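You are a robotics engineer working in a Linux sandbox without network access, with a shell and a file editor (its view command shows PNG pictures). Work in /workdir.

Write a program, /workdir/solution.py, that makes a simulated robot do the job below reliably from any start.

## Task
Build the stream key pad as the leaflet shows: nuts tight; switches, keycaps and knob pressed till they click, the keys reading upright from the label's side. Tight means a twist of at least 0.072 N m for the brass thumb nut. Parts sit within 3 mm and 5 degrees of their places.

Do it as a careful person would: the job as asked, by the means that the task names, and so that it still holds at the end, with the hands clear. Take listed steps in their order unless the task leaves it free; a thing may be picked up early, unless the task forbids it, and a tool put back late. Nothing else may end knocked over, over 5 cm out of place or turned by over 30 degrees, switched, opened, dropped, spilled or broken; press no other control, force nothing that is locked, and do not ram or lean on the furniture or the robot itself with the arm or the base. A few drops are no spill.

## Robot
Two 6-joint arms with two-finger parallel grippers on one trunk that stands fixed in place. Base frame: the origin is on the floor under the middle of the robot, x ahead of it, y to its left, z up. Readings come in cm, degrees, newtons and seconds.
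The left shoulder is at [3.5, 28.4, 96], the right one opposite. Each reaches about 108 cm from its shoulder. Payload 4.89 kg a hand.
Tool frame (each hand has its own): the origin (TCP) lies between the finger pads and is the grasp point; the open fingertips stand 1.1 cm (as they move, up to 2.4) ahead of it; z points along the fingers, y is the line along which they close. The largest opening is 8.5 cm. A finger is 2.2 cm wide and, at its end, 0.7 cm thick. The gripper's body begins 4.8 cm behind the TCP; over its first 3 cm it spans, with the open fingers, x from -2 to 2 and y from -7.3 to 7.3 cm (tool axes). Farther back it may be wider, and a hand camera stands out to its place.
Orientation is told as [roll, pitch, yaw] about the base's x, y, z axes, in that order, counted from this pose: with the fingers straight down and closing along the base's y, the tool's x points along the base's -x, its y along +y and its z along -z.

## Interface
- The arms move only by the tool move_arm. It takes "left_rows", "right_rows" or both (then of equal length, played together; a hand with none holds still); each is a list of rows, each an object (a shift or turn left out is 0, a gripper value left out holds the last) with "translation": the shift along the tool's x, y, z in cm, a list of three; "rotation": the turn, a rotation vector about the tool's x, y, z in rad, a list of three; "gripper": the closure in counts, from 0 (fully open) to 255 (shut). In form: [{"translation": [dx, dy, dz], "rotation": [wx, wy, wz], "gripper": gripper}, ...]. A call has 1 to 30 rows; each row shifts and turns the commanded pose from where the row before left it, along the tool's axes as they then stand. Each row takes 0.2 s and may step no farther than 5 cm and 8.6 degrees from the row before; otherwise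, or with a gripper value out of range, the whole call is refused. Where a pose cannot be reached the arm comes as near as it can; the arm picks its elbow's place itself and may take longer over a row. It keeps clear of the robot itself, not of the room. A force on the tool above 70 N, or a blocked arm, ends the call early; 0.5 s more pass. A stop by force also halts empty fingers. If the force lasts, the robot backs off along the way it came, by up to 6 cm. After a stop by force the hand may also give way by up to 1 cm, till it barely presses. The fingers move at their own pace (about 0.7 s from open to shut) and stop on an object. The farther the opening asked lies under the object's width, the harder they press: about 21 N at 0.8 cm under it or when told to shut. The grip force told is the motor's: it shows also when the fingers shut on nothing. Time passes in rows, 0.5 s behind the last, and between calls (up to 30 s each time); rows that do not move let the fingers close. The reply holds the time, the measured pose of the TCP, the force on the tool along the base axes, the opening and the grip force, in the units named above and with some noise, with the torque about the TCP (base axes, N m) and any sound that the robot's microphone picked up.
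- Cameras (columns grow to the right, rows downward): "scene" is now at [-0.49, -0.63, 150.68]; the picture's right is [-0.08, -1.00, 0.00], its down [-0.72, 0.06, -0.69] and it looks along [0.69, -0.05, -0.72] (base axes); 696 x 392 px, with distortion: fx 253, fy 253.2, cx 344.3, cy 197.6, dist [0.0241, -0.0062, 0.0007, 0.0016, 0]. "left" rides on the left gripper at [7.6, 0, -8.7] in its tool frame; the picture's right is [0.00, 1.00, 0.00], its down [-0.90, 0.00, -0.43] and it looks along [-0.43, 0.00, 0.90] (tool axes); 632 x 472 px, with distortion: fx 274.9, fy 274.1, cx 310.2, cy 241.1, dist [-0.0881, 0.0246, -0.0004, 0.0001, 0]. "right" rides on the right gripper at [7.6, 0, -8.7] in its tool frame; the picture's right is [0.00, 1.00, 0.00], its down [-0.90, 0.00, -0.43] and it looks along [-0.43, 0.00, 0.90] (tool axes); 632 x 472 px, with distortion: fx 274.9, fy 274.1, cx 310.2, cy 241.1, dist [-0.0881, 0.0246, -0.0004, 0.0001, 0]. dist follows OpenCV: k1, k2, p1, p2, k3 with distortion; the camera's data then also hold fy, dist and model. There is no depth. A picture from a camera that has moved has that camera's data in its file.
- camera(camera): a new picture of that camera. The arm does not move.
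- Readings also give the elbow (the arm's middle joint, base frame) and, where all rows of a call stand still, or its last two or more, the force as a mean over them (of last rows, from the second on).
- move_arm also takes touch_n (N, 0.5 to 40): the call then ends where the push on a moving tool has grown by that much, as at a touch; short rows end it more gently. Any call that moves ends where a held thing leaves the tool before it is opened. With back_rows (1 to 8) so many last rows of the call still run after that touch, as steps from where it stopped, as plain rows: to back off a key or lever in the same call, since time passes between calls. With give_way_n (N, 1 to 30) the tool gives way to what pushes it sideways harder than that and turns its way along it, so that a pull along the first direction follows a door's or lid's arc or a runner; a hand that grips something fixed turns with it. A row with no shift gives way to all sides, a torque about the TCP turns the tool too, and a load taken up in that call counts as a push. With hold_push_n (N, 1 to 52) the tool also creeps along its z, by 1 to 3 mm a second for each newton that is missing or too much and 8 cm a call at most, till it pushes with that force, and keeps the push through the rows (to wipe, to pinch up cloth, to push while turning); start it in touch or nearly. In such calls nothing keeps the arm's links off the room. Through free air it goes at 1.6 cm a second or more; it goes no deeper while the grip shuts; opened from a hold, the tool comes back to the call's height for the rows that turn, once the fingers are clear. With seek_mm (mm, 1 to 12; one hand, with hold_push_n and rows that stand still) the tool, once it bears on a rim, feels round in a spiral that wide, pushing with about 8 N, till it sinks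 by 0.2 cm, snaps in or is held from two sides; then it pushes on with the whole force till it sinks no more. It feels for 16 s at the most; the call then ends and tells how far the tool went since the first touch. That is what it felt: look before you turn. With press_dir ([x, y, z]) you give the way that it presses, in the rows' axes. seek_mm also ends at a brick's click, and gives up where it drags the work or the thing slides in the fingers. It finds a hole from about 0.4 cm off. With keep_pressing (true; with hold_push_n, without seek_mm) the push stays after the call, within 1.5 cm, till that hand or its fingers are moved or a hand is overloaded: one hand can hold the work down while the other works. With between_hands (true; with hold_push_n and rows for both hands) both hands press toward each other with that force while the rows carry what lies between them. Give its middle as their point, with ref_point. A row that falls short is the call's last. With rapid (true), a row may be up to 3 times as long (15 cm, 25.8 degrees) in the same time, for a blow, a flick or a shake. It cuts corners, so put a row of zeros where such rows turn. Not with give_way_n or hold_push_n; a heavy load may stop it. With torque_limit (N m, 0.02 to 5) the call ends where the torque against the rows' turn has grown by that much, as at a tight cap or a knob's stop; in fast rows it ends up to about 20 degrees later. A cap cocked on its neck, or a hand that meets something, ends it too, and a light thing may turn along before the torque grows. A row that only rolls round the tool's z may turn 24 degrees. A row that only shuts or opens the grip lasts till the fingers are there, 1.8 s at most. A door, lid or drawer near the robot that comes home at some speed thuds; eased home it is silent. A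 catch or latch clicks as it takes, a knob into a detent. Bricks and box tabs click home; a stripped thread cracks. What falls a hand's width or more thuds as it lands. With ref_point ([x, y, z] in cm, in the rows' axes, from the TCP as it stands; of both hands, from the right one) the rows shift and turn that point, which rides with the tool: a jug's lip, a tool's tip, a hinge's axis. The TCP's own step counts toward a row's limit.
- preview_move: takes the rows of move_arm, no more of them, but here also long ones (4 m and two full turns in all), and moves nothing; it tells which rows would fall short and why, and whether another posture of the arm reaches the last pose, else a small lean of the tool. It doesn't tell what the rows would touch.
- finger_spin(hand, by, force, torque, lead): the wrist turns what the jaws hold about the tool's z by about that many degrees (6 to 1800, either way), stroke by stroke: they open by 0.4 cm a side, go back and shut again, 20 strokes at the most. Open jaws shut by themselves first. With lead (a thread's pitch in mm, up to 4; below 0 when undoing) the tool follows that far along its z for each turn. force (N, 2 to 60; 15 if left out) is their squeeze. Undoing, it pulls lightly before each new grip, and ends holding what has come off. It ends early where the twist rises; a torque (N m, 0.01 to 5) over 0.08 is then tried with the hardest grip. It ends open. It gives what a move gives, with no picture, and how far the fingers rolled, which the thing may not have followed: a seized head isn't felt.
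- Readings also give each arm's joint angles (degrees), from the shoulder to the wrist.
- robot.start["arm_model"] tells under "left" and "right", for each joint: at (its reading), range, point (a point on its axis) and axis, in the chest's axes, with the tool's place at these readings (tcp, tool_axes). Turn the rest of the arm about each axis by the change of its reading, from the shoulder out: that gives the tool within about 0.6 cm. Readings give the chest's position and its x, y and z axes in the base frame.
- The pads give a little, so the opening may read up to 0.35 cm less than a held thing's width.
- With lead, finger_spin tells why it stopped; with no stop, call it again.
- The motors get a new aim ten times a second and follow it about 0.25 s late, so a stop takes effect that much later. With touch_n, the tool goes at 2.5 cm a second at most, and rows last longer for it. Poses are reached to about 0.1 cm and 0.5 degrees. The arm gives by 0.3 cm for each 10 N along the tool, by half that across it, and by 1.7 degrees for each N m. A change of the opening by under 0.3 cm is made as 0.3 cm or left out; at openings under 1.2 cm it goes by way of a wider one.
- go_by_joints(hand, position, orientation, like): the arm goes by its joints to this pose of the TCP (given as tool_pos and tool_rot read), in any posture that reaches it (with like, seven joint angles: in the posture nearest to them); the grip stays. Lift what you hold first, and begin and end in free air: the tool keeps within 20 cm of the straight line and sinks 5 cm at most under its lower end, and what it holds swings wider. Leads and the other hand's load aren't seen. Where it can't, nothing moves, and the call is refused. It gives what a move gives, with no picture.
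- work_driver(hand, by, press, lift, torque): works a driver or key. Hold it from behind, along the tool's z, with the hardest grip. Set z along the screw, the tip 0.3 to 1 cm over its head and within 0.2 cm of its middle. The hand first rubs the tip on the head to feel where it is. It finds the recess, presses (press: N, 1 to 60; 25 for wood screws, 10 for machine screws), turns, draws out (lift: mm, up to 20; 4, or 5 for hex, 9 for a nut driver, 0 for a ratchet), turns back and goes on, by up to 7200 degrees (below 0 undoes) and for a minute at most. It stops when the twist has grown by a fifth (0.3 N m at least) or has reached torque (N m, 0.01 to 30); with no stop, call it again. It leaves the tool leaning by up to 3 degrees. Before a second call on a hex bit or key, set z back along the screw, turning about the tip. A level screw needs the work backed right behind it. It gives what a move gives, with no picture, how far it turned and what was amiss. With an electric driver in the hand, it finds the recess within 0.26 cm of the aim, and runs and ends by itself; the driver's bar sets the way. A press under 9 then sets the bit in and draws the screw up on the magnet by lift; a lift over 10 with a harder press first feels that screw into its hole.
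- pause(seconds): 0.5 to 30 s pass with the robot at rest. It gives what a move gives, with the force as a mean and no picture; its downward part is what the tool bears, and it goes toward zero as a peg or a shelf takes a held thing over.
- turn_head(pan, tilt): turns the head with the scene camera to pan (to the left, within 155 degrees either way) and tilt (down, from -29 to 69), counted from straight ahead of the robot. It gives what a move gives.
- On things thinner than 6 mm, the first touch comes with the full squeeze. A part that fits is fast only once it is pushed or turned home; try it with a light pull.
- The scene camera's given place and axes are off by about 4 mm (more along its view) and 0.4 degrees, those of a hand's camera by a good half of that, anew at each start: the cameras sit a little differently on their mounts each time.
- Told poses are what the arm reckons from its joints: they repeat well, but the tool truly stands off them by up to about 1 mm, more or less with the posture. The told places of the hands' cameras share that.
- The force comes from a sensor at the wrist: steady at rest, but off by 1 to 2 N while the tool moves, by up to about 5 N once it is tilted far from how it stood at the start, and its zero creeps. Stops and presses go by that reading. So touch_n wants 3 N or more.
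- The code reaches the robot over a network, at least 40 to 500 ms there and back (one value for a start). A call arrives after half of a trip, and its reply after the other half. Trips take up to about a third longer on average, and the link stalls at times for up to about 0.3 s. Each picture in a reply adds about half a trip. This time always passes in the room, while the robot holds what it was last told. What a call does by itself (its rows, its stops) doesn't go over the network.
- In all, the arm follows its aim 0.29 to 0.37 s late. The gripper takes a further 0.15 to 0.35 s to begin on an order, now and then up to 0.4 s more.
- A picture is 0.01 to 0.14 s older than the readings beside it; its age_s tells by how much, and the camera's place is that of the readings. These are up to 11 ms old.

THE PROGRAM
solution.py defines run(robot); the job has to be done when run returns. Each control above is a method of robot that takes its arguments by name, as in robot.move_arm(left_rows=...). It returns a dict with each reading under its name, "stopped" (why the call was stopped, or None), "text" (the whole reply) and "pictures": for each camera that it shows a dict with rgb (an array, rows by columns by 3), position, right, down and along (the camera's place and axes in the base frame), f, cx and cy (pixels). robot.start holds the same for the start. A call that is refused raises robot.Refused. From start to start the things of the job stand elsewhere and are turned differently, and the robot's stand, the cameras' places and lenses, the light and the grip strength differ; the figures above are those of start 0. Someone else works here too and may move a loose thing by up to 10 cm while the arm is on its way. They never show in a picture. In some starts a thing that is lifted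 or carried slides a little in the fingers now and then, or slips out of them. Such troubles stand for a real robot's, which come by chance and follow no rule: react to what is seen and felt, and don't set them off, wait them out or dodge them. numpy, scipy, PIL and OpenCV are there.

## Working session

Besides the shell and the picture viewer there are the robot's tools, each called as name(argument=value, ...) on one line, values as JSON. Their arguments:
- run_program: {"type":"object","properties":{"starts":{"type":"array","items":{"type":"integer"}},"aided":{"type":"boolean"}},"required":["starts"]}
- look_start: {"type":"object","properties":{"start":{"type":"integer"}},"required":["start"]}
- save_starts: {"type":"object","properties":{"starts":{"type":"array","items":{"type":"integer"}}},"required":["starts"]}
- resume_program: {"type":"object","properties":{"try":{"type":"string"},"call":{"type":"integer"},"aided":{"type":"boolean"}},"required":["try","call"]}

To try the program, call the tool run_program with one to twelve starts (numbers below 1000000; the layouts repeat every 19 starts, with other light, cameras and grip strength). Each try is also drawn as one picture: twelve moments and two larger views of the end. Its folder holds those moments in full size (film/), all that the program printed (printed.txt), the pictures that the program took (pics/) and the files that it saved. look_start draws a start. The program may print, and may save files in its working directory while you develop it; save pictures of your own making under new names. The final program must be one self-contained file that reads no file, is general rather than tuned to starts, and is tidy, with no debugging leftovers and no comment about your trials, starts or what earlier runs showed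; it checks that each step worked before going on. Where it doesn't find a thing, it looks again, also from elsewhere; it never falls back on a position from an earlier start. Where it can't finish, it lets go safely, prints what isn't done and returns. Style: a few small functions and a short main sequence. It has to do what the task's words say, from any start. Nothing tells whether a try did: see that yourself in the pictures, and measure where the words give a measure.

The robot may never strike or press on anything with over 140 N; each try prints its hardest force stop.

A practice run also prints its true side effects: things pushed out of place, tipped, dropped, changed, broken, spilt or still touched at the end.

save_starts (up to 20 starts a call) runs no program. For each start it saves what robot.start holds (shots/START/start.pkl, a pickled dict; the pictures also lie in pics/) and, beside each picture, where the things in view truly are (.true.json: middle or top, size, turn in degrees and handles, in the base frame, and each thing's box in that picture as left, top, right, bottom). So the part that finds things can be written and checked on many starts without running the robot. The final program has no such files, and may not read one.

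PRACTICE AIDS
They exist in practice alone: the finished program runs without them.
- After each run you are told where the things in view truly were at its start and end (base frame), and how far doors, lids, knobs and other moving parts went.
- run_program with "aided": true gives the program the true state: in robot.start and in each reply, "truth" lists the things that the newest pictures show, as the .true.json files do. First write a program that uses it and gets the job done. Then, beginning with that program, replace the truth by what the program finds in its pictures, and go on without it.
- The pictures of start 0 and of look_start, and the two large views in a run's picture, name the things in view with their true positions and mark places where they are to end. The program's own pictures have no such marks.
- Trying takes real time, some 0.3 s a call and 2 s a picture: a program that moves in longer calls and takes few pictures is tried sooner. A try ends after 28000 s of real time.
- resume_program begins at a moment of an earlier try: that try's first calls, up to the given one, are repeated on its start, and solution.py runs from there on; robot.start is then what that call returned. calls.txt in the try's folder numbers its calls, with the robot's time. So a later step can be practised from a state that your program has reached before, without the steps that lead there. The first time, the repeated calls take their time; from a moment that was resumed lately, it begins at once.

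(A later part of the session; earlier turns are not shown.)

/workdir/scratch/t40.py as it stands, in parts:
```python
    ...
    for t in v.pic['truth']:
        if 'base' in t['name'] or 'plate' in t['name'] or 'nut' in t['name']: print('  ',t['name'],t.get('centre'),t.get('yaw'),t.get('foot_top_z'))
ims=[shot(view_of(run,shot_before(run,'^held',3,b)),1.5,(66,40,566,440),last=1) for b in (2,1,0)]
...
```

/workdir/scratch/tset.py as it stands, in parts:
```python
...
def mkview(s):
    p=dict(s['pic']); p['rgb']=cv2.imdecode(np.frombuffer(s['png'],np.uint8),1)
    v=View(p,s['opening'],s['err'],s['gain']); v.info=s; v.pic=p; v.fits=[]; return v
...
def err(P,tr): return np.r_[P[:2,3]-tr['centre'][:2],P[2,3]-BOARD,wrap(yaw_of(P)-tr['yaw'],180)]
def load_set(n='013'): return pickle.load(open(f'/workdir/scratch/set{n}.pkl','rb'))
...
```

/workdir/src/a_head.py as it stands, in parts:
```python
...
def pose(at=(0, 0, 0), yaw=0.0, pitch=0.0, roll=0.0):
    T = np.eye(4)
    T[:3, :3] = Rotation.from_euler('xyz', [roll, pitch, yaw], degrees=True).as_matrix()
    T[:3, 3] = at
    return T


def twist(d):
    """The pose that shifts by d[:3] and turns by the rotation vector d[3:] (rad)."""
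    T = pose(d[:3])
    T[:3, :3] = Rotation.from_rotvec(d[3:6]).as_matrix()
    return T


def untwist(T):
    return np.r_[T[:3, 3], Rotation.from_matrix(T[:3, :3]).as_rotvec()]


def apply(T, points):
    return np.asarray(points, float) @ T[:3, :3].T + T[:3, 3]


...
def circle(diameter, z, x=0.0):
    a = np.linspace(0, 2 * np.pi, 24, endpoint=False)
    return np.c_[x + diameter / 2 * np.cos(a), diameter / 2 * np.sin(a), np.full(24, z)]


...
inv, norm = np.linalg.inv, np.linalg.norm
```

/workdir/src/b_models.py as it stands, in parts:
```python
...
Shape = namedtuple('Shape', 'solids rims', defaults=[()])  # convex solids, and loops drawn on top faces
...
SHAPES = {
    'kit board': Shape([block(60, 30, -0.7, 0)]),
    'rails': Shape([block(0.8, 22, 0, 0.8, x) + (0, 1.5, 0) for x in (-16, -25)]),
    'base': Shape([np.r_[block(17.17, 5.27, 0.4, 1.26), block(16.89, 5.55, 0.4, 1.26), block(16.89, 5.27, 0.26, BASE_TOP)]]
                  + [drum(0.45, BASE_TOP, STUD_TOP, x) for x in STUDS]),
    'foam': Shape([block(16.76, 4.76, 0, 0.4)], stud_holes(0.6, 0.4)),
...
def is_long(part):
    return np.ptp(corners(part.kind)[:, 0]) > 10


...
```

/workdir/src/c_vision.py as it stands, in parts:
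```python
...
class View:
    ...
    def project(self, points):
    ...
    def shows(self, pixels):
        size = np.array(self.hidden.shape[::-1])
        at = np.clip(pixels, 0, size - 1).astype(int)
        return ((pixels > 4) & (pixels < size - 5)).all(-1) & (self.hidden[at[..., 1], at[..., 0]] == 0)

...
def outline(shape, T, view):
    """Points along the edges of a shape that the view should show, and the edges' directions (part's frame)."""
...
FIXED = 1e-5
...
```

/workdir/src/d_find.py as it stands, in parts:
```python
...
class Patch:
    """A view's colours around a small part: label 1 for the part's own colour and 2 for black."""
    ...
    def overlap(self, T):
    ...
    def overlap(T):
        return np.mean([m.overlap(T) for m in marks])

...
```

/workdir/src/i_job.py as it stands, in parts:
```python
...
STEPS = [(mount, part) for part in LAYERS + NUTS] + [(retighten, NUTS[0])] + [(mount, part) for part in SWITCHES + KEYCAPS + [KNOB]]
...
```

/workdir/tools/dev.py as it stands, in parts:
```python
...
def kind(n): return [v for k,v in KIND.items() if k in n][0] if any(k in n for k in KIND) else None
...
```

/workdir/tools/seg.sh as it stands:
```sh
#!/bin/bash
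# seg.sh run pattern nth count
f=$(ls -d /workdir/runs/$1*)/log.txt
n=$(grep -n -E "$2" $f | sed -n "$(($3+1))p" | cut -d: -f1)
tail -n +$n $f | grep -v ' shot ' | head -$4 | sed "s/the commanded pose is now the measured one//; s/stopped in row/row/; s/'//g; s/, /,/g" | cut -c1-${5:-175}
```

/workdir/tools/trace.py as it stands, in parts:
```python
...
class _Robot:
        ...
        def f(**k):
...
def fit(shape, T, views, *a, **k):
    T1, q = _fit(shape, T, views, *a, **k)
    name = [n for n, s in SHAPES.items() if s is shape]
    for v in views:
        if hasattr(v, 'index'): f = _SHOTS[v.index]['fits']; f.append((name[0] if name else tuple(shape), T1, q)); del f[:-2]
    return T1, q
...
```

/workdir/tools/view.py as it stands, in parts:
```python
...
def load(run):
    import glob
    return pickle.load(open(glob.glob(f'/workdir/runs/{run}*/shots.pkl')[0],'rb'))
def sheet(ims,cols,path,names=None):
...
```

```bash
cd /workdir; python3 tools/at.py 3 220,150,420,330 3 '013_start63:grasp nut right:2:2' '013_start63:grasp nut right:2:1' '013_start63:grasp nut right:2:0' '013_start63:^held:5:0'; grep -h '^down' -A1 runs/01[13]*/log.txt | grep -B1 finger_spin | grep '^down' | awk '{print $4}' | sort | tr '\n' ' '; grep -h 'finger_spin' runs/013*/log.txt | sed 's/.*finger_spin{//; s/}.*fingers rolled/ /; s/the twist at the wrist rose to the torque asked for/TORQ/; s/.lead.: 0.7,//' | tr -d "'" | awk '{printf "%s | ", $0} END{print ""}' | fold -w 4000
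```

```text
-0.17, -0.24, -0.28, -0.33, -0.33, -0.34, -0.35, -0.35, -0.36, -0.36, -0.36, -0.38, -0.38, -0.39, -0.39, -0.39, -0.4, -0.4, -0.41, -0.42, -0.43, -0.43, -0.45, -0.46, -0.47, -0.47, -0.48, -0.5, -0.52, -0.52, -0.53, -0.55, -1.22, by: 1800,torque: 0.085 : 1040.0 / strokes: 7 | by: 1800,torque: 0.085 : 900.0 / strokes: 6 | by: 1800,torque: 0.085 : 233.0 / strokes: 4 / stopped: TORQ | by: 90,torque: 0.11 : 1.0 / strokes: 2 / stopped: TORQ | by: 1800,torque: 0.085 : 1040.0 / strokes: 7 | by: 1800,torque: 0.085 : 900.0 / strokes: 6 | by: 1800,torque: 0.085 : 228.0 / strokes: 4 / stopped: TORQ | by: 90,torque: 0.11 : 0.0 / strokes: 2 / stopped: TORQ | by: 1800,torque: 0.085 : 0.0 / strokes: 2 / stopped: TORQ | by: 90,torque: 0.11 : 1.0 / strokes: 2 / stopped: TORQ | by: 1800,torque: 0.085 : 1050.0 / strokes: 7 | by: 1800,torque: 0.085 : 900.0 / strokes: 6 | by: 1800,torque: 0.085 : 209.0 / strokes: 4 / stopped: TORQ | by: 90,torque: 0.11 : 0.0 / strokes: 2 / stopped: TORQ | by: 1800,torque: 0.085 : 1050.0 / strokes: 7 | by: 1800,torque: 0.085 : 900.0 / strokes: 6 | by: 1800,torque: 0.085 : 225.0 / strokes: 4 / stopped: TORQ | by: 90,torque: 0.11 : 0.0 / strokes: 2 / stopped: TORQ | by: 1800,torque: 0.085 : 5.0 / strokes: 2 / stopped: TORQ | by: 90,torque: 0.11 : 0.0 / strokes: 2 / stopped: TORQ | by: 1800,torque: 0.085 : 0.0 / strokes: 2 / stopped: TORQ | by: 90,torque: 0.11 : 0.0 / strokes: 2 / stopped: TORQ | by: 1800,torque: 0.085 : 1060.0 / strokes: 7 | by: 1800,torque: 0.085 : 890.0 / strokes: 6 | by: 1800,torque: 0.085 : 229.0 / strokes: 4 / stopped: TORQ | by: 90,torque: 0.11 : 7.0 / strokes: 2 / stopped: TORQ | by: 1800,torque: 0.085 : 1050.0 / strokes: 7 | by: 1800,torque: 0.085 : 900.0 / strokes: 6 | by: 1800,torque: 0.085 : 141.0 / strokes: 3 / stopped: TORQ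 | by: 90,torque: 0.11 : 20.0 / strokes: 2 / stopped: TORQ | by: 1800,torque: 0.085 : 1.0 / strokes: 2 / stopped: TORQ | by: 90,torque: 0.11 : 1.0 / strokes: 2 / stopped: TORQ | by: 1800,torque: 0.085 : 1050.0 / strokes: 7 | by: 1800,torque: 0.085 : 900.0 / strokes: 6 | by: 1800,torque: 0.085 : 202.0 / strokes: 4 / stopped: TORQ | by: 90,torque: 0.11 : 16.0 / strokes: 2 / stopped: TORQ | by: 1800,torque: 0.085 : 1060.0 / strokes: 7 | by: 1800,torque: 0.085 : 900.0 / strokes: 6 | by: 1800,torque: 0.085 : 202.0 / strokes: 4 / stopped: TORQ | by: 90,torque: 0.11 : 1.0 / strokes: 2 / stopped: TORQ | by: 1800,torque: 0.085 : 1040.0 / strokes: 7 | by: 1800,torque: 0.085 : 900.0 / strokes: 6 | by: 1800,torque: 0.085 : 225.0 / strokes: 4 / stopped: TORQ | by: 90,torque: 0.11 : 0.0 / strokes: 2 / stopped: TORQ | by: 1800,torque: 0.085 : 1060.0 / strokes: 7 | by: 1800,torque: 0.085 : 900.0 / strokes: 6 | by: 1800,torque: 0.085 : 199.0 / strokes: 4 / stopped: TORQ | by: 90,torque: 0.11 : 26.0 / strokes: 2 / stopped: TORQ | by: 1800,torque: 0.085 : 0.0 / strokes: 2 / stopped: TORQ | by: 90,torque: 0.11 : 0.0 / strokes: 2 / stopped: TORQ | by: 1800,torque: 0.085 : 1040.0 / strokes: 7 | by: 1800,torque: 0.085 : 748.0 / strokes: 7 / stopped: TORQ | by: 90,torque: 0.11 : 90.0 / strokes: 3 | by: 1800,torque: 0.085 : 250.0 / strokes: 4 / stopped: TORQ | by: 90,torque: 0.11 : 1.0 / strokes: 2 / stopped: TORQ | by: 1800,torque: 0.085 : 1050.0 / strokes: 7 | by: 1800,torque: 0.085 : 900.0 / strokes: 6 | by: 1800,torque: 0.085 : 254.0 / strokes: 4 / stopped: TORQ | by: 90,torque: 0.11 : 0.0 / strokes: 2 / stopped: TORQ | by: 1800,torque: 0.085 : 1.0 / strokes: 2 / stopped: TORQ | by: 90,torque: 0.11 : 0.0 / strokes: 2 / stopped: TORQ | by: 1800,torque: 0.085 : 140.0 / strokes: 2 / stopped: the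 grip shut on nothing | by: 1800,torque: 0.085 : 140.0 / strokes: 2 / stopped: the grip shut on nothing | by: 1800,torque: 0.085 : 140.0 / strokes: 2 / stopped: the grip shut on nothing | by: 1800,torque: 0.085 : 1050.0 / strokes: 7 | by: 1800,torque: 0.085 : 852.0 / strokes: 7 / stopped: TORQ | by: 90,torque: 0.11 : 13.0 / strokes: 2 / stopped: TORQ | by: 1800,torque: 0.085 : 1050.0 / strokes: 7 | by: 1800,torque: 0.085 : 900.0 / strokes: 6 | by: 1800,torque: 0.085 : 234.0 / strokes: 4 / stopped: TORQ | by: 90,torque: 0.11 : 0.0 / strokes: 2 / stopped: TORQ | by: 1800,torque: 0.085 : 1060.0 / strokes: 7 | by: 1800,torque: 0.08
5 : 900.0 / strokes: 6 | by: 1800,torque: 0.085 : 209.0 / strokes: 4 / stopped: TORQ | by: 90,torque: 0.11 : 1.0 / strokes: 2 / stopped: TORQ | by: 1800,torque: 0.085 : 1050.0 / strokes: 7 | by: 1800,torque: 0.085 : 900.0 / strokes: 6 | by: 1800,torque: 0.085 : 229.0 / strokes: 4 / stopped: TORQ | by: 90,torque: 0.11 : 0.0 / strokes: 2 / stopped: TORQ | by: 1800,torque: 0.085 : 1.0 / strokes: 2 / stopped: TORQ | by: 90,torque: 0.11 : 1.0 / strokes: 2 / stopped: TORQ | by: 1800,torque: 0.085 : 1060.0 / strokes: 7 | by: 1800,torque: 0.085 : 900.0 / strokes: 6 | by: 1800,torque: 0.085 : 367.0 / strokes: 5 / stopped: TORQ | by: 90,torque: 0.11 : 0.0 / strokes: 2 / stopped: TORQ | by: 1800,torque: 0.085 : 1050.0 / strokes: 7 | by: 1800,torque: 0.085 : 900.0 / strokes: 6 | by: 1800,torque: 0.085 : 226.0 / strokes: 4 / stopped: TORQ | by: 90,torque: 0.11 : 0.0 / strokes: 2 / stopped: TORQ | by: 1800,torque: 0.085 : 0.0 / strokes: 2 / stopped: TORQ | by: 90,torque: 0.11 : 0.0 / strokes: 2 / stopped: TORQ | by: 1800,torque: 0.085 : 1060.0 / strokes: 7 | by: 1800,torque: 0.085 : 900.0 / strokes: 6 | by: 1800,torque: 0.085 : 201.0 / strokes: 4 / stopped: TORQ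 | by: 90,torque: 0.11 : 0.0 / strokes: 2 / stopped: TORQ | by: 1800,torque: 0.085 : 1050.0 / strokes: 7 | by: 1800,torque: 0.085 : 900.0 / strokes: 6 | by: 1800,torque: 0.085 : 201.0 / strokes: 4 / stopped: TORQ | by: 90,torque: 0.11 : 0.0 / strokes: 2 / stopped: TORQ | by: 1800,torque: 0.085 : 0.0 / strokes: 2 / stopped: TORQ | by: 90,torque: 0.11 : 1.0 / strokes: 2 / stopped: TORQ | 
```

View /workdir/scratch/a.png

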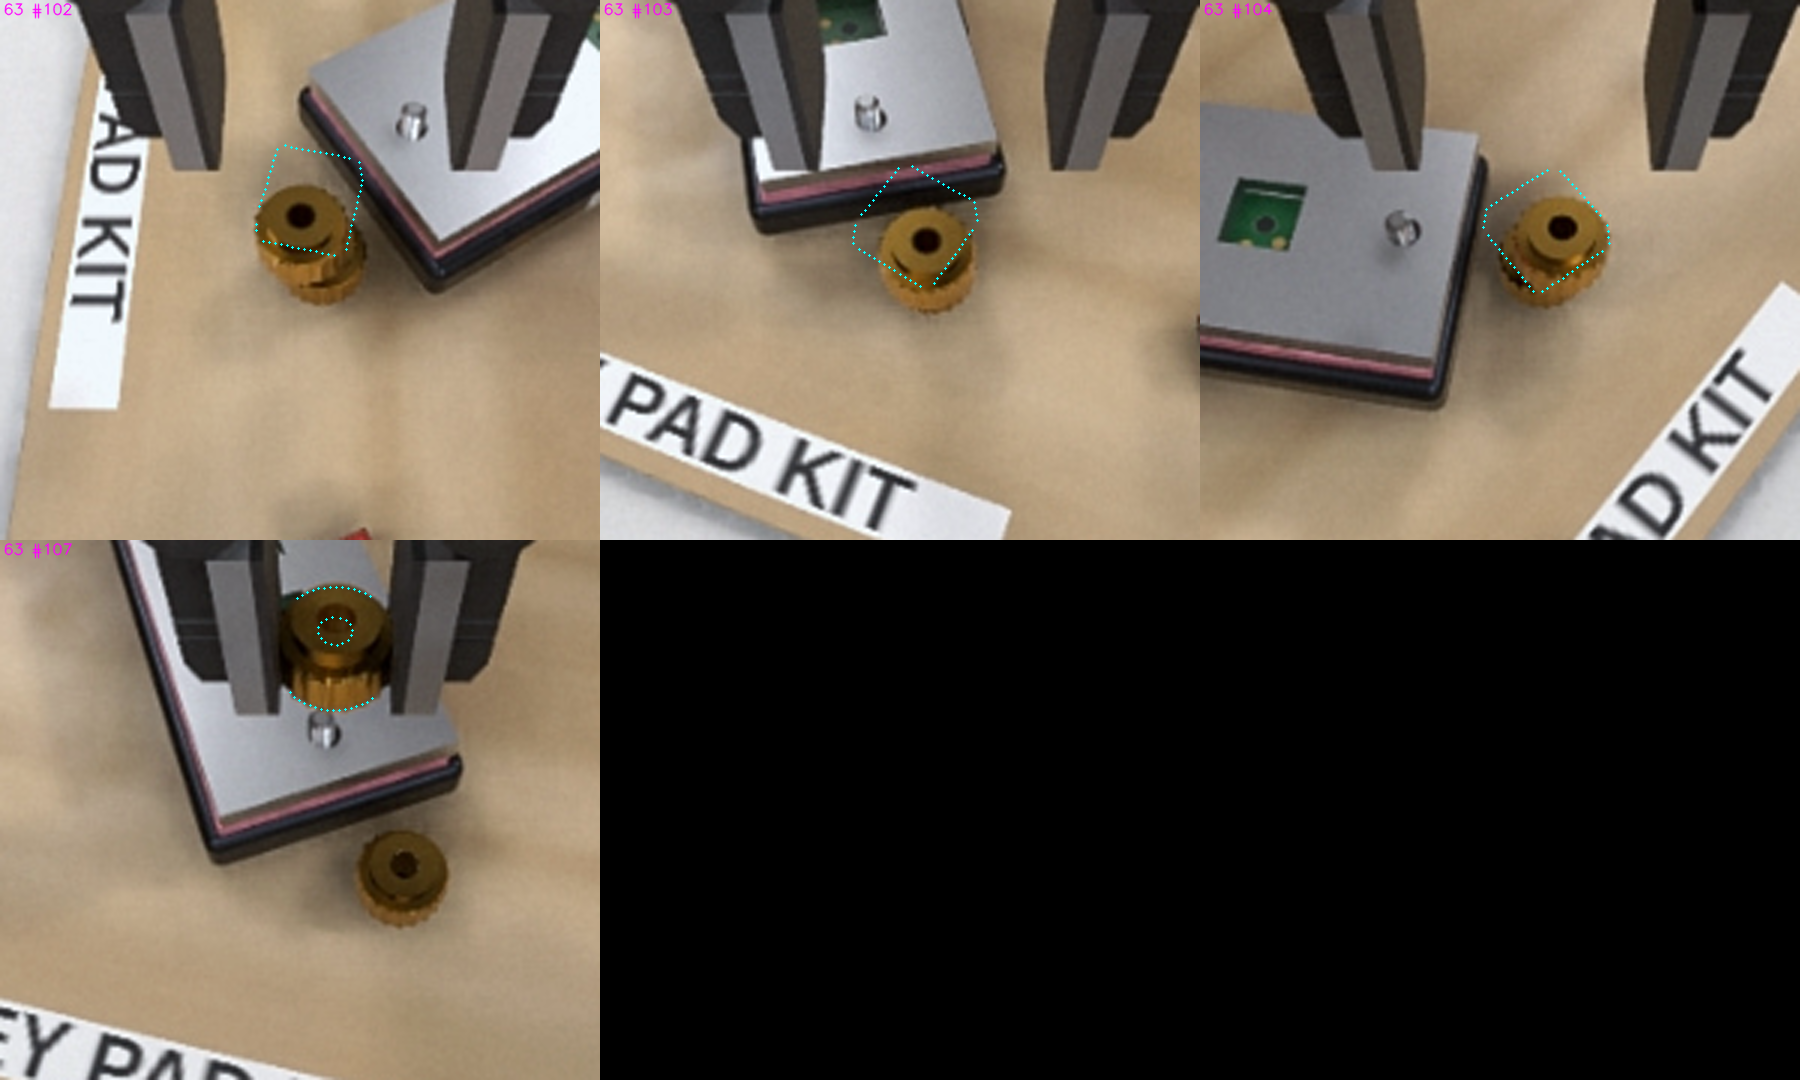

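```bash
cd /workdir; tools/seg.sh 013_start65 '^down' 3 12 230; grep -h '^held' runs/01[13]*/log.txt | awk '$9>1.7 && $9<2.0 {print $8}' | sort | head -30 | tr '\n' ' '; cat runs/013_start65/printed.txt | tail -30
```

```text
down [0.0,0.0,-0.41,-0.3,0.2,0.07]
  #167 324.1 r finger_spin{by: 1800,lead: 0.7,torque: 0.085} [79.1,10.89,77.91] [-0.7,0.5,-124.7] F[0.0,0.4,-0.1] Tz0.01 w2.8 0.1 fingers rolled: 1050.0 / strokes: 7
  #168 395.1 r finger_spin{by: 1800,lead: 0.7,torque: 0.085} [78.99,10.91,77.63] [0.4,1.3,-79.9] F[-0.1,-0.1,-0.9] Tz0.0 w2.73 0.1 fingers rolled: 852.0 / strokes: 7 / stopped: the twist at the wrist rose to the torque asked for
  #169 408.7 r finger_spin{by: 90,lead: 0.7,torque: 0.11} [78.86,10.88,77.62] [-0.2,1.0,-105.2] F[0.0,-0.3,-0.5] Tz-0.01 w2.8 0.0 fingers rolled: 13.0 / strokes: 2 / stopped: the twist at the wrist rose to the torque asked for
  #170 410.1 r  [78.84,10.91,80.19] [-0.2,1.0,-105.2] F[-0.4,0.1,-1.1] Tz-0.02 w2.8 0.0 
  #171 414.6 r  [81.25,6.34,80.12] [0.2,-0.3,25.2] F[-0.4,0.1,-0.9] Tz-0.01 w3.11 0.1 
  #173 416.6 r  [77.01,15.39,80.2] [-0.1,0.3,25.6] F[0.0,0.3,-0.1] Tz0.01 w3.11 0.1 
track [0.26,-0.1,0.01,-0.0,0.0,-0.36] 0.68 z 72.77
sits nut [-0.05,-0.01,-0.02,0.0,-0.0,0.36] 0.89 0.52 
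STEP 4 nut call 174 clock 416.60
  #175 420.4 r  [86.46,-12.17,80.31] [0.2,0.3,-58.9] F[-0.3,0.6,-0.8] Tz0.0 w3.6 0.0 
  #177 423.6 r  [86.46,-12.14,80.28] [0.0,-0.1,11.4] F[0.1,0.1,-0.4] Tz0.0 w3.6 0.0 
0.48 0.49 0.65 0.66 0.67 0.68 0.69 0.72 0.73 0.75 0.75 0.76 0.77 0.77 0.78 0.79 0.81 0.81 0.87 0.87 0.87 0.88 0.88 0.90 0.91 0.92 0.92 0.93 0.93 0.94 the nut is not on its stud
the nut is not on its stud
the nut is not on its stud
the nut is not on its stud
the nut is not on its stud
not done giving up on the nut
```

```bash
cd /workdir; for f in runs/013*/log.txt; do grep -v '^  ' $f | awk -v r=${f:14:2} '/^grasp/{g=$2" "$3; gi=$0} /^track/{t=$0} /^held/{h=$0} /^down/{d=$0} /^pushed/{p=$0} /^sought/{ if (g !~ /foam|circ|plate/) {print r,g; print "   ",t,"|",h; print "   ",d,p,$0; getline; print "   ",$0; getline; print "   ",$0}}'; done | sed 's/, /,/g; s/-0\.0\([],]\)/0\1/g; s/0\.0\([],]\)/0\1/g'; cat > scratch/t47.py <<'E'
import pickle,numpy as np
np.set_printoptions(precision=2,suppress=True,linewidth=170)
exec(open('/workdir/scratch/tset.py').read())
E=load_set(); O=sum([pickle.load(open(f'scratch/o45_TSD,120,1_{h}.pkl','rb')) for h in (0,1)],[])
for o in sorted(O,key=lambda o:o['n']):
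    e=E[o['n']]; tr=[t for s in e['shots'] for t in s['pic']['truth'] or [] if t['name']=='stream pad base'][0]
    b=max(o['fits'],key=lambda f:f[2]); d=b[1]-err(e['result'],tr)
    if norm(d[:3])>0.1 and e['kind']=='held': print(o['n'],o['key'],o['step'],'new-old',d.round(2),round(b[2],2),round(e['q'],2))
E
python3 scratch/t47.py
```

```text
57 knob right
    track [0.01,0,0,0,0,-0.01] 0.86 z 72.76 | held [0.01,0,0,0,0.15,0] 0.88 2.20
    down [0.02,-0.02,-0.63,-0.3,-0.2,-0.37] pushed 0.58 sought [0.04,0.02,-0.07,-0.3,-0.5,-0.37]
    clicked True -0.10
    track [0,0.03,0.03,0,0,0.27] 0.92 z 72.78
58 red switch
    track [-0.09,-0.3,0.24,0,0,-0.91] 0.71 z 72.76 | held [0.19,0,0,0,-0.02,0] 0.53 1.44
    down [-0.01,0.02,-0.43,0.2,0.2,0.07] pushed 0.38 sought [-0.4,-0.38,-0.04,-0.4,0.1,-0.43]
    clicked True -0.07
    track [0.02,-0.24,-0.02,0,0,0.24] 0.67 z 72.74
58 knob right
    track [-0.16,-0.16,0.18,0,0,-1.22] 0.82 z 72.75 | held [0.05,0,0,0,-0.26,0] 0.94 2.20
    down [-0.07,0.04,-0.53,0.1,0,-0.22] pushed 0.47 sought [-0.17,0.02,0.03,-0.4,0.6,0.39]
    clicked True -0.10
    track [0.2,0.03,0.01,0,0,-0.13] 0.83 z 72.77
59 blue switch
    track [0.1,0.2,0.13,0,0,0] 0.89 z 72.85 | held [0.02,0,0,0,0.25,0] 0.42 1.48
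    down [0.03,-0.04,-0.33,0,-0.1,-0.12] pushed 0.30 sought [0.39,0.03,-0.1,-0.3,-0.7,-0.12]
    clicked True -0.03
    track [0.19,0.04,-0.01,0,0,-0.01] 0.90 z 72.84
59 yellow keycap
    track [0.07,-0.02,-0.01,0,0,-0.11] 0.75 z 72.72 | held [-0.14,0,0,0,0.22,0] 0.51 1.68
    down [0.08,0.01,-0.7,0,0.4,0] pushed 0.57 sought [0.14,0.03,-0.41,-0.2,0,0]
    clicked True 0.41
    track [-0.02,0.03,0.05,0,0,0.14] 0.80 z 72.77
67 knob right
    track [-0.11,-0.17,0.07,0,0,-0.4] 0.63 z 72.77 | held [0.06,0,0,0,-0.23,0] 0.73 2.13
    down [-0.06,0.01,-0.59,0.1,0.1,0.04] pushed 0.52 sought [-0.08,0.05,0,0.4,0.2,-0.06]
    clicked True -0.49
    track [-0.05,0,-0.03,0,0,0.06] 0.64 z 72.74
70 red switch
    track [-0.01,-0.02,0,0,0,-0.04] 0.87 z 72.88 | held [0.17,0,0,0,0.12,0] 0.55 1.47
    down [-0.02,-0.01,-0.35,0.1,-0.3,-0.11] pushed 0.33 sought [-0.06,0.37,0,0.4,-0.5,0.49]
    clicked True -0.12
    track [-0.11,0.24,-0.01,0,0,-0.81] 0.70 z 72.87
70 blue switch
    track [-0.03,0,-0.01,0,0,0.04] 0.72 z 72.87 | held [0.16,0,0,0,1.06,0] 0.47 1.47
    down [0.01,0.03,-0.43,0.1,-0.2,0.13] pushed 0.41 sought [-0.35,-0.03,-0.06,0.7,-0.3,0.13]
    clicked True -0.05
    track [0.08,-0.08,0.03,0,0,-0.12] 0.78 z 72.89
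72 blue switch
    track [0,-0.02,-0.02,0,0,0.01] 0.86 z 72.77 | held [0.15,0,0,0,0.26,0] 0.29 1.48
    down [0.02,0.01,-0.51,-0.1,0.2,-0.07] pushed 0.50 sought [-0.25,-0.45,-0.19,-1.4,-0.5,0.12]
    clicked True 0.05
    track [-0.17,0.3,-0.01,0,0,-0.93] 0.79 z 72.75
72 yellow keycap
    track [0.03,-0.03,0.02,0,0,0.09] 0.76 z 72.79 | held [-0.19,0,0,0,-0.14,0] 0.63 1.59
    down [0.1,0,-0.63,0.2,-0.1,-0.07] pushed 0.36 sought [0.05,-0.32,-0.49,-0.9,0.6,-0.06]
    clicked True 0.38
    track [0.05,0.04,0,0,0,-0.1] 0.76 z 72.79
64 ('59', 'r') 3 new-old [ 0.09 -0.02 -0.06  0.82] 0.87 0.48
162 ('63', 'r') 3 new-old [ 0.29  0.18  0.01 -0.05] 0.87 0.72
164 ('63', 'r') 3 new-old [ 0.31  0.19  0.01 -0.08] 0.9 0.71
166 ('63', 'r') 3 new-old [ 0.32  0.19  0.02 -0.09] 0.9 0.71
216 ('70', 'r') 3 new-old [ 0.13  0.23 -0.02  0.02] 0.93 0.77
```

```bash
cd /workdir; cat > scratch/t48.py <<'E'
exec(open('/workdir/scratch/tset.py').read())
E=load_set()
O=sum([pickle.load(open(f'scratch/o45_TSD,120,1_{h}.pkl','rb')) for h in (0,1)],[]); off={}
for o in O: off.setdefault(o['key'],[]).append(max(o['fits'],key=lambda f:f[2])[1][:3])
off={k:np.median(v,0) for k,v in off.items()}
rows=[]
for n,e in enumerate(E):
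    part=STEPS[e['step']][1]
    if e['kind']!='held' or is_long(part): continue
    v=mkview(e['top']); name,T,q=e['heldfit']; d=np.array(json.loads(e['next'][5:e['next'].index(']')+1]))/[1,1,1,57.3,57.3,57.3]
    T0=T@inv(twist(d)); key=(e['run'][-2:],v.info['side'][0])
    ts=[t for t in v.pic['truth'] if kind(t['name'])==part.kind and 'size' in t and t['centre'][2]>76.9 and norm(np.array(t['centre'][:2])-T[:2,3])<1]
    if not ts or key not in off: continue
    t=ts[0]; P=np.r_[t['centre'][:2],t['foot_top_z'][0]]+off[key]; true=apply(inv(T0),P)
    rows.append((part.kind,n,key,part.colour,d[0],true,q,v.info['opening']))
for k in ('nut','switch','keycap','knob'):
    r=[x for x in rows if x[0]==k]; a=np.array([[x[4],*x[5]] for x in r]); print(k,len(r),'mean',a.mean(0).round(2),'sd',a.std(0).round(2))
    for x in r:
        if abs(x[4])>0.1 or np.abs(x[5]-np.median(a[:,1:],0)).max()>0.15: print('   ',x[1:4],'slide %.2f'%x[4],'true',x[5].round(2),'q %.2f'%x[6],x[7])
E
python3 scratch/t48.py; for r in 59 72; do grep 'grasp yellow keycap' runs/013_start$r/log.txt; done; grep -h '^grasp.*\(keycap\|switch\|knob\|nut\)' runs/013*/log.txt | grep 't0.0' | sed 's/.*grasp \([a-z ]*\) \(left\|right\) \[[^,]*,[^,]*, \([0-9.]*\)\].*/\1 \2 \3/' | sort | awk '{k=$1" "$2; if (NF==3) k=$1; s[k]=s[k]" "$NF} END{for (k in s) print k, s[k]}'
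```

```text
nut 23 mean [ 0.02  0.02 -0.01  0.05] sd [0.05 0.06 0.06 0.09]
    (166, ('63', 'r'), 'brass') slide 0.05 true [ 0.05 -0.11  0.43] q 0.49 1.79
    (247, ('72', 'r'), 'brass') slide -0.13 true [-0.1  -0.01  0.03] q 1.00 1.8
switch 24 mean [ 0.05  0.02 -0.03 -0.01] sd [0.08 0.07 0.07 0.11]
    (37, ('58', 'r'), 'red') slide 0.19 true [-0.07  0.06  0.06] q 0.53 1.44
    (39, ('58', 'r'), 'blue') slide 0.11 true [-0.02  0.03  0.04] q 0.36 1.48
    (41, ('58', 'r'), 'yellow') slide 0.19 true [-0.11 -0.01  0.06] q 0.47 1.48
    (73, ('59', 'r'), 'yellow') slide -0.04 true [-0.   -0.08 -0.44] q 0.30 1.28
    (113, ('61', 'r'), 'red') slide -0.01 true [ 0.13 -0.06 -0.22] q 0.31 1.57
    (197, ('67', 'l'), 'blue') slide 0.04 true [ 0.18 -0.08 -0.03] q 0.36 1.56
    (221, ('70', 'r'), 'red') slide 0.17 true [-0.03 -0.11  0.09] q 0.55 1.47
    (223, ('70', 'r'), 'blue') slide 0.16 true [ 0.1  -0.06 -0.02] q 0.47 1.47
    (225, ('70', 'r'), 'yellow') slide 0.13 true [ 0.04 -0.12  0.03] q 0.63 1.47
    (252, ('72', 'r'), 'blue') slide 0.15 true [-0.01  0.01 -0.01] q 0.29 1.48
keycap 24 mean [ 0.01  0.03 -0.02 -0.09] sd [0.06 0.07 0.08 0.15]
    (80, ('59', 'l'), 'yellow') slide -0.14 true [ 0.15 -0.13 -0.67] q 0.51 1.68
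    (261, ('72', 'r'), 'yellow') slide -0.19 true [-0.07  0.05 -0.45] q 0.63 1.59
knob 8 mean [ 0.04  0.   -0.01  0.04] sd [0.03 0.05 0.08 0.04]
    (82, ('59', 'l'), 'dark') slide 0.01 true [-0.1   0.14  0.05] q 0.90 2.12
grasp yellow keycap left [68.62, 11.98, 72.69] y99.2 t0.0 cost 1.19 open 3.12 turn 0 [-0.0, -0.0, 2.55, 0.0, -0.0, 180.01]
grasp yellow keycap right [60.49, -6.24, 72.76] y-32.9 t0.0 cost 1.27 open 3.12 turn 0 [0.0, -0.0, 2.55, 0.0, -0.0, 0.0]
nut  72.61 72.61 71.89 71.92 71.94 72.02 72.03 72.05 72.07 72.09 72.56 72.66 72.68 72.69 72.72 72.72 72.72 72.72 72.72 72.73 72.73 72.73 72.73 72.74 72.75 72.75 72.78 73.61
blue keycap  72.71 72.74 72.7 72.74 72.77 72.78 72.81 72.83
yellow keycap  71.96 72.56 72.69 72.72 72.65 72.76 72.76 72.78 72.81
red switch  72.69 72.71 72.73 72.74 72.74 72.79 72.82
yellow switch  72.03 72.65 72.67 72.71 72.74 72.75 72.76 72.8
knob  72.65 71.99 72.06 72.06 72.06 72.63 72.72 72.72 72.74 72.77 72.78 72.8 72.8
blue switch  72.01 72.64 72.7 72.78 72.79 72.79 72.83
red keycap  72.7 72.71 72.0 72.73 72.76 72.82 72.83 72.84 72.85
```

```bash
cd /workdir; cat > scratch/t49.py <<'E'
exec(open('/workdir/scratch/tset.py').read())
E=load_set(); ims=[]; names=[]
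for n in map(int,sys.argv[1:]):
    e=E[n]; v=mkview(e['top']); name,T,q=e['heldfit']; d=np.array(json.loads(e['next'][5:e['next'].index(']')+1]))/[1,1,1,57.3,57.3,57.3]
    T0=T@inv(twist(d)); s=SHAPES[name]; k=6
    c=v.project(apply(T0,(0,0,0.8))).astype(int); lo=c-32
    im=up((255*(v.rgb.clip(0,255)/255)**0.6).astype(np.uint8)[lo[1]:lo[1]+64,lo[0]:lo[0]+64],k)
    uv=v.project(apply(T0,outline(s,T0,v)[0])); uv=uv[v.shows(uv)]
    for u in (uv-lo+0.5)*k-0.5: cv2.circle(im,tuple(np.round(u).astype(int)),1,(0,255,255),-1)
    ims.append(im[::-1,::-1]); names.append(f'{n} {d[0]:.2f} {q:.2f}')
sheet(ims,5,'scratch/a.png',names)
E
python3 scratch/t49.py 37 39 41 221 252 73 113 197 80 261
```

```text
(no output)
```

View /workdir/scratch/a.png

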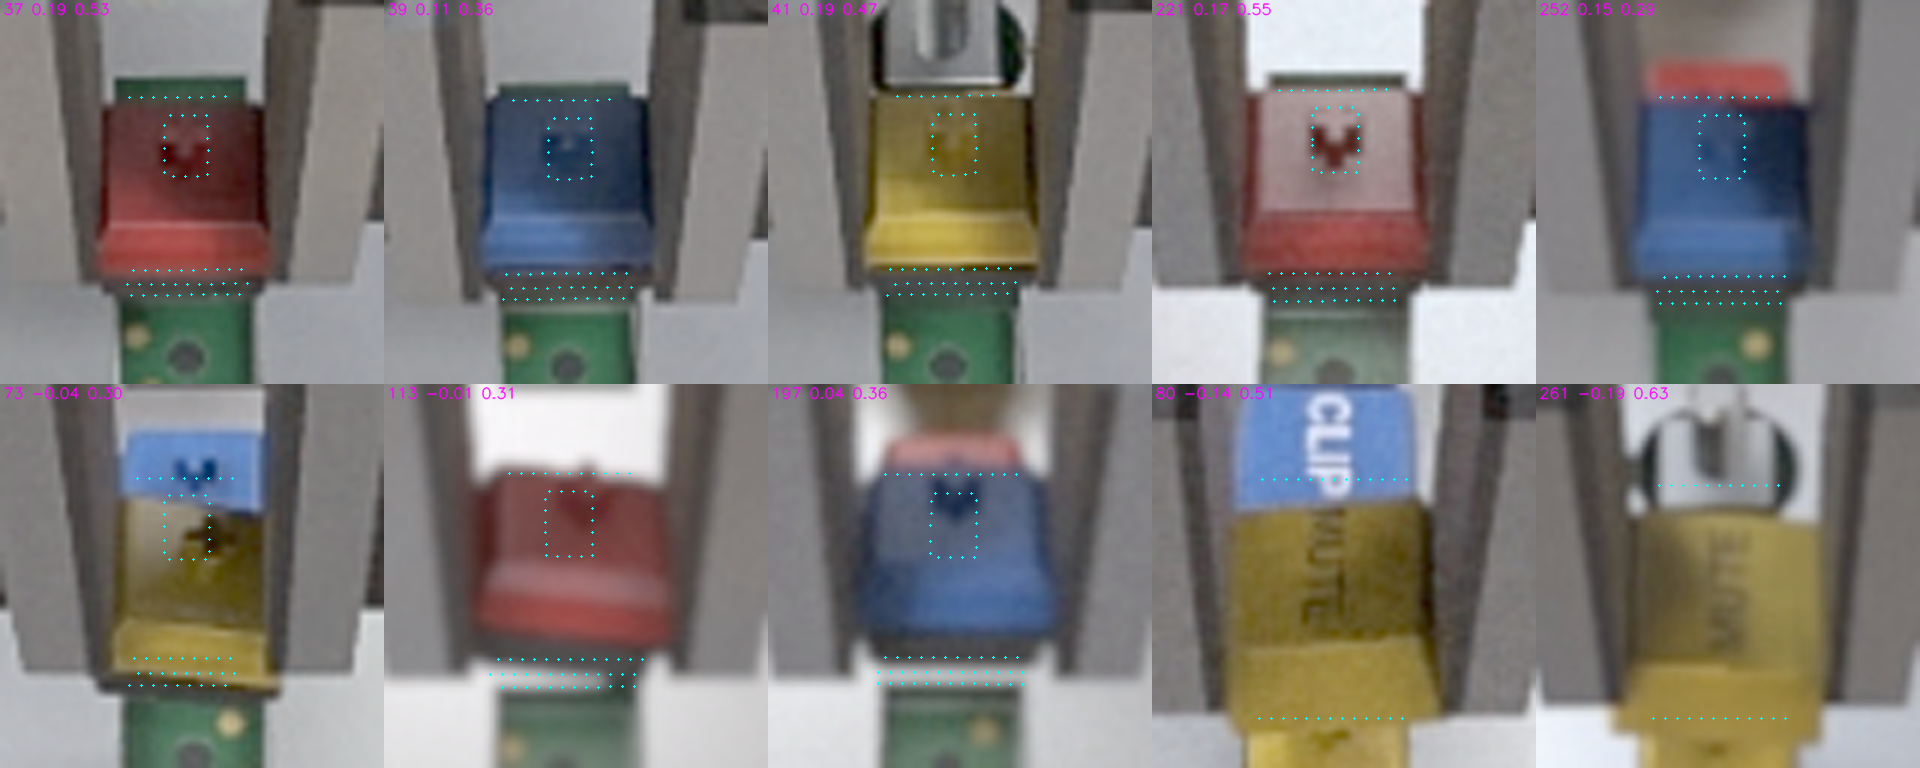

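```bash
cd /workdir; cat > scratch/t50.py <<'E'
exec(open('/workdir/scratch/tset.py').read())
E=load_set()
O=sum([pickle.load(open(f'scratch/o45_TSD,120,1_{h}.pkl','rb')) for h in (0,1)],[]); off={}
for o in O: off.setdefault(o['key'],[]).append(max(o['fits'],key=lambda f:f[2])[1][:3])
off={k:np.median(v,0) for k,v in off.items()}
rows=[]
for n,e in enumerate(E):
    part=STEPS[e['step']][1]
    if e['kind']!='held' or is_long(part): continue
    v=mkview(e['top']); name,T,q=e['heldfit']; d=np.array(json.loads(e['next'][5:e['next'].index(']')+1]))/[1,1,1,57.3,57.3,57.3]
    T0=T@inv(twist(d)); key=(e['run'][-2:],v.info['side'][0]); grip=inv(v.tool)@T0
    ts=[t for t in v.pic['truth'] if kind(t['name'])==part.kind and 'size' in t and t['centre'][2]>76.9 and norm(np.array(t['centre'][:2])-T[:2,3])<1]
    if not ts or key not in off: continue
    t=ts[0]; P=np.r_[t['centre'][:2],t['foot_top_z'][0]]+off[key]; true=apply(inv(T0),P)
    vs=[mkview(s) for s in e['shots']]
    med=copy(v); med.rgb=np.median([x.rgb for x in vs+[v]],0)
    out=[]
    # A: edges on the median picture, full model; B: upper housing and top face only
    s=SHAPES[part.kind]; top=s.solids[0][s.solids[0][:,2]==s.solids[0][:,2].max()]
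    for shape in (s,Shape(s.solids[:1],list(s.rims) or [top])):
        T1,q1=fit(shape,T0,[med],(0.3,FIXED,FIXED,FIXED,0.03,FIXED)); out+=[untwist(inv(T0)@T1)[0],q1]
    m=Patch(part,med,apply(T0,(0,0,0.7))); xs=np.arange(-0.6,0.61,0.02); ov=np.array([m.overlap(T0@pose((x,0,0))) for x in xs])
    w=np.maximum(ov-ov.max()+0.03,0); out+=[(xs*w).sum()/w.sum(),ov.max()]
    rows.append((part.kind,n,d[0],q,*out,true[0]+0.75*true[2],v.info['opening']))
for k in ('nut','switch','keycap','knob'):
    a=np.array([x[1:] for x in rows if x[0]==k]); bad=np.isin(a[:,0],(166,73,113,197,80,261))
    print(k,'      n   old    q    A     qA    B    qB    ov   qov  true  open'); print(' mean',a[~bad].mean(0).round(2)); print(' sd  ',a[~bad].std(0).round(2)); print(' min ',a[~bad].min(0).round(2)); print(' max ',a[~bad].max(0).round(2)); print(a[bad].round(2))
E
python3 scratch/t50.py
```

```text
nut       n   old    q    A     qA    B    qB    ov   qov  true  open
 mean [130.55   0.01   0.94   0.02   0.89   0.02   0.89   0.01   0.96   0.05   1.85]
 sd   [73.04  0.05  0.06  0.04  0.11  0.04  0.11  0.06  0.11  0.07  0.04]
 min  [ 6.   -0.13  0.79 -0.05  0.58 -0.05  0.58 -0.23  0.46 -0.08  1.78]
 max  [247.     0.09   1.     0.09   1.     0.09   1.     0.1    1.01   0.16   1.93]
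[[166.     0.05   0.49   0.05   0.48   0.05   0.48   0.06   1.01   0.38   1.79]]
switch       n   old    q    A     qA    B    qB    ov   qov  true  open
 mean [132.05   0.06   0.48   0.02   0.57  -0.01   0.92   0.01   0.66   0.03   1.46]
 sd   [85.49  0.08  0.15  0.03  0.11  0.03  0.1   0.04  0.2   0.06  0.02]
 min  [11.   -0.05  0.27 -0.03  0.37 -0.06  0.72 -0.06  0.37 -0.09  1.43]
 max  [254.     0.19   0.81   0.08   0.73   0.05   1.     0.11   0.95   0.11   1.48]
[[ 73.    -0.04   0.3   -0.18   0.42  -0.19   0.58  -0.19   0.51  -0.33   1.28]
 [113.    -0.01   0.31   0.03   0.3    0.08   0.49   0.18   0.82  -0.04   1.57]
 [197.     0.04   0.36   0.09   0.35  -0.09   0.35   0.21   0.77   0.16   1.56]]
keycap       n   old    q    A     qA    B    qB    ov   qov  true  open
 mean [134.91   0.03   0.79   0.03   0.97   0.03   0.93  -0.03   0.73  -0.     1.73]
 sd   [80.51  0.03  0.13  0.03  0.08  0.03  0.1   0.08  0.25  0.06  0.02]
 min  [17.   -0.05  0.48 -0.02  0.7  -0.02  0.65 -0.15  0.37 -0.12  1.68]
 max  [259.     0.08   0.99   0.07   1.     0.09   1.     0.08   1.01   0.11   1.79]
[[ 80.    -0.14   0.51  -0.12   0.35  -0.15   0.33  -0.16   0.93  -0.35   1.68]
 [261.    -0.19   0.63  -0.2    0.88  -0.19   0.85  -0.21   0.98  -0.41   1.59]]
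knob       n   old    q    A     qA    B    qB    ov   qov  true  open
 mean [142.25   0.04   0.84   0.03   0.89   0.03   0.89   0.17   0.89   0.03   2.17]
 sd   [81.99  0.03  0.08  0.02  0.07  0.02  0.07  0.2   0.12  0.06  0.03]
 min  [23.   -0.    0.68  0.01  0.75  0.01  0.75  0.03  0.64 -0.07  2.12]
 max  [263.     0.09   0.94   0.06   0.98   0.06   0.98   0.55   0.99   0.1    2.21]
[]
```

```bash
cd /workdir; sed -i 's/med.rgb=np.median(\[x.rgb for x in vs+\[v\]\],0)/med.rgb=v.rgb/' scratch/t50.py; python3 scratch/t50.py | cut -c1-8,28-65
```

```text
nut          qA    B    qB    ov   qov  true  
 mean [1   0.01   0.93   0.01   0.93   0.03   
 sd   [7.05  0.07  0.05  0.07  0.06  0.07  0.0
 min  [ .13  0.75 -0.13  0.75 -0.16  0.65 -0.0
 max  [2   0.09   1.     0.09   1.     0.11   
[[166.  05   0.49   0.05   0.49   0.06   1.   
switch    A     qA    B    qB    ov   qov  tru
 mean [1   0.06   0.5    0.07   0.8   -0.08   
 sd   [8.07  0.13  0.08  0.14  0.1   0.19  0.0
 min  [1.05  0.33 -0.04  0.48 -0.38  0.43 -0.0
 max  [2   0.19   0.85   0.21   1.     0.02   
[[ 73.  06   0.32  -0.19   0.51  -0.25   0.61 
 [113.  01   0.31   0.05   0.51   0.18   0.78 
 [197.  03   0.32  -0.08   0.33   0.21   0.74 
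keycap    A     qA    B    qB    ov   qov  tru
 mean [1   0.03   0.79   0.03   0.81  -0.47   
 sd   [8.03  0.13  0.04  0.13  0.12  0.09  0.0
 min  [1.05  0.45 -0.05  0.56 -0.59  0.51 -0.1
 max  [2   0.09   1.     0.09   1.    -0.28   
[[ 80.  14   0.51  -0.15   0.44  -0.43   0.78 
 [261.  19   0.64  -0.18   0.72  -0.43   0.78 
knob    A     qA    B    qB    ov   qov  true 
 mean [1   0.04   0.84   0.04   0.84   0.09   
 sd   [8.03  0.08  0.03  0.08  0.17  0.12  0.0
 min  [2.    0.68  0.    0.68  0.    0.66 -0.0
 max  [2   0.09   0.94   0.09   0.94   0.54   
[]
```

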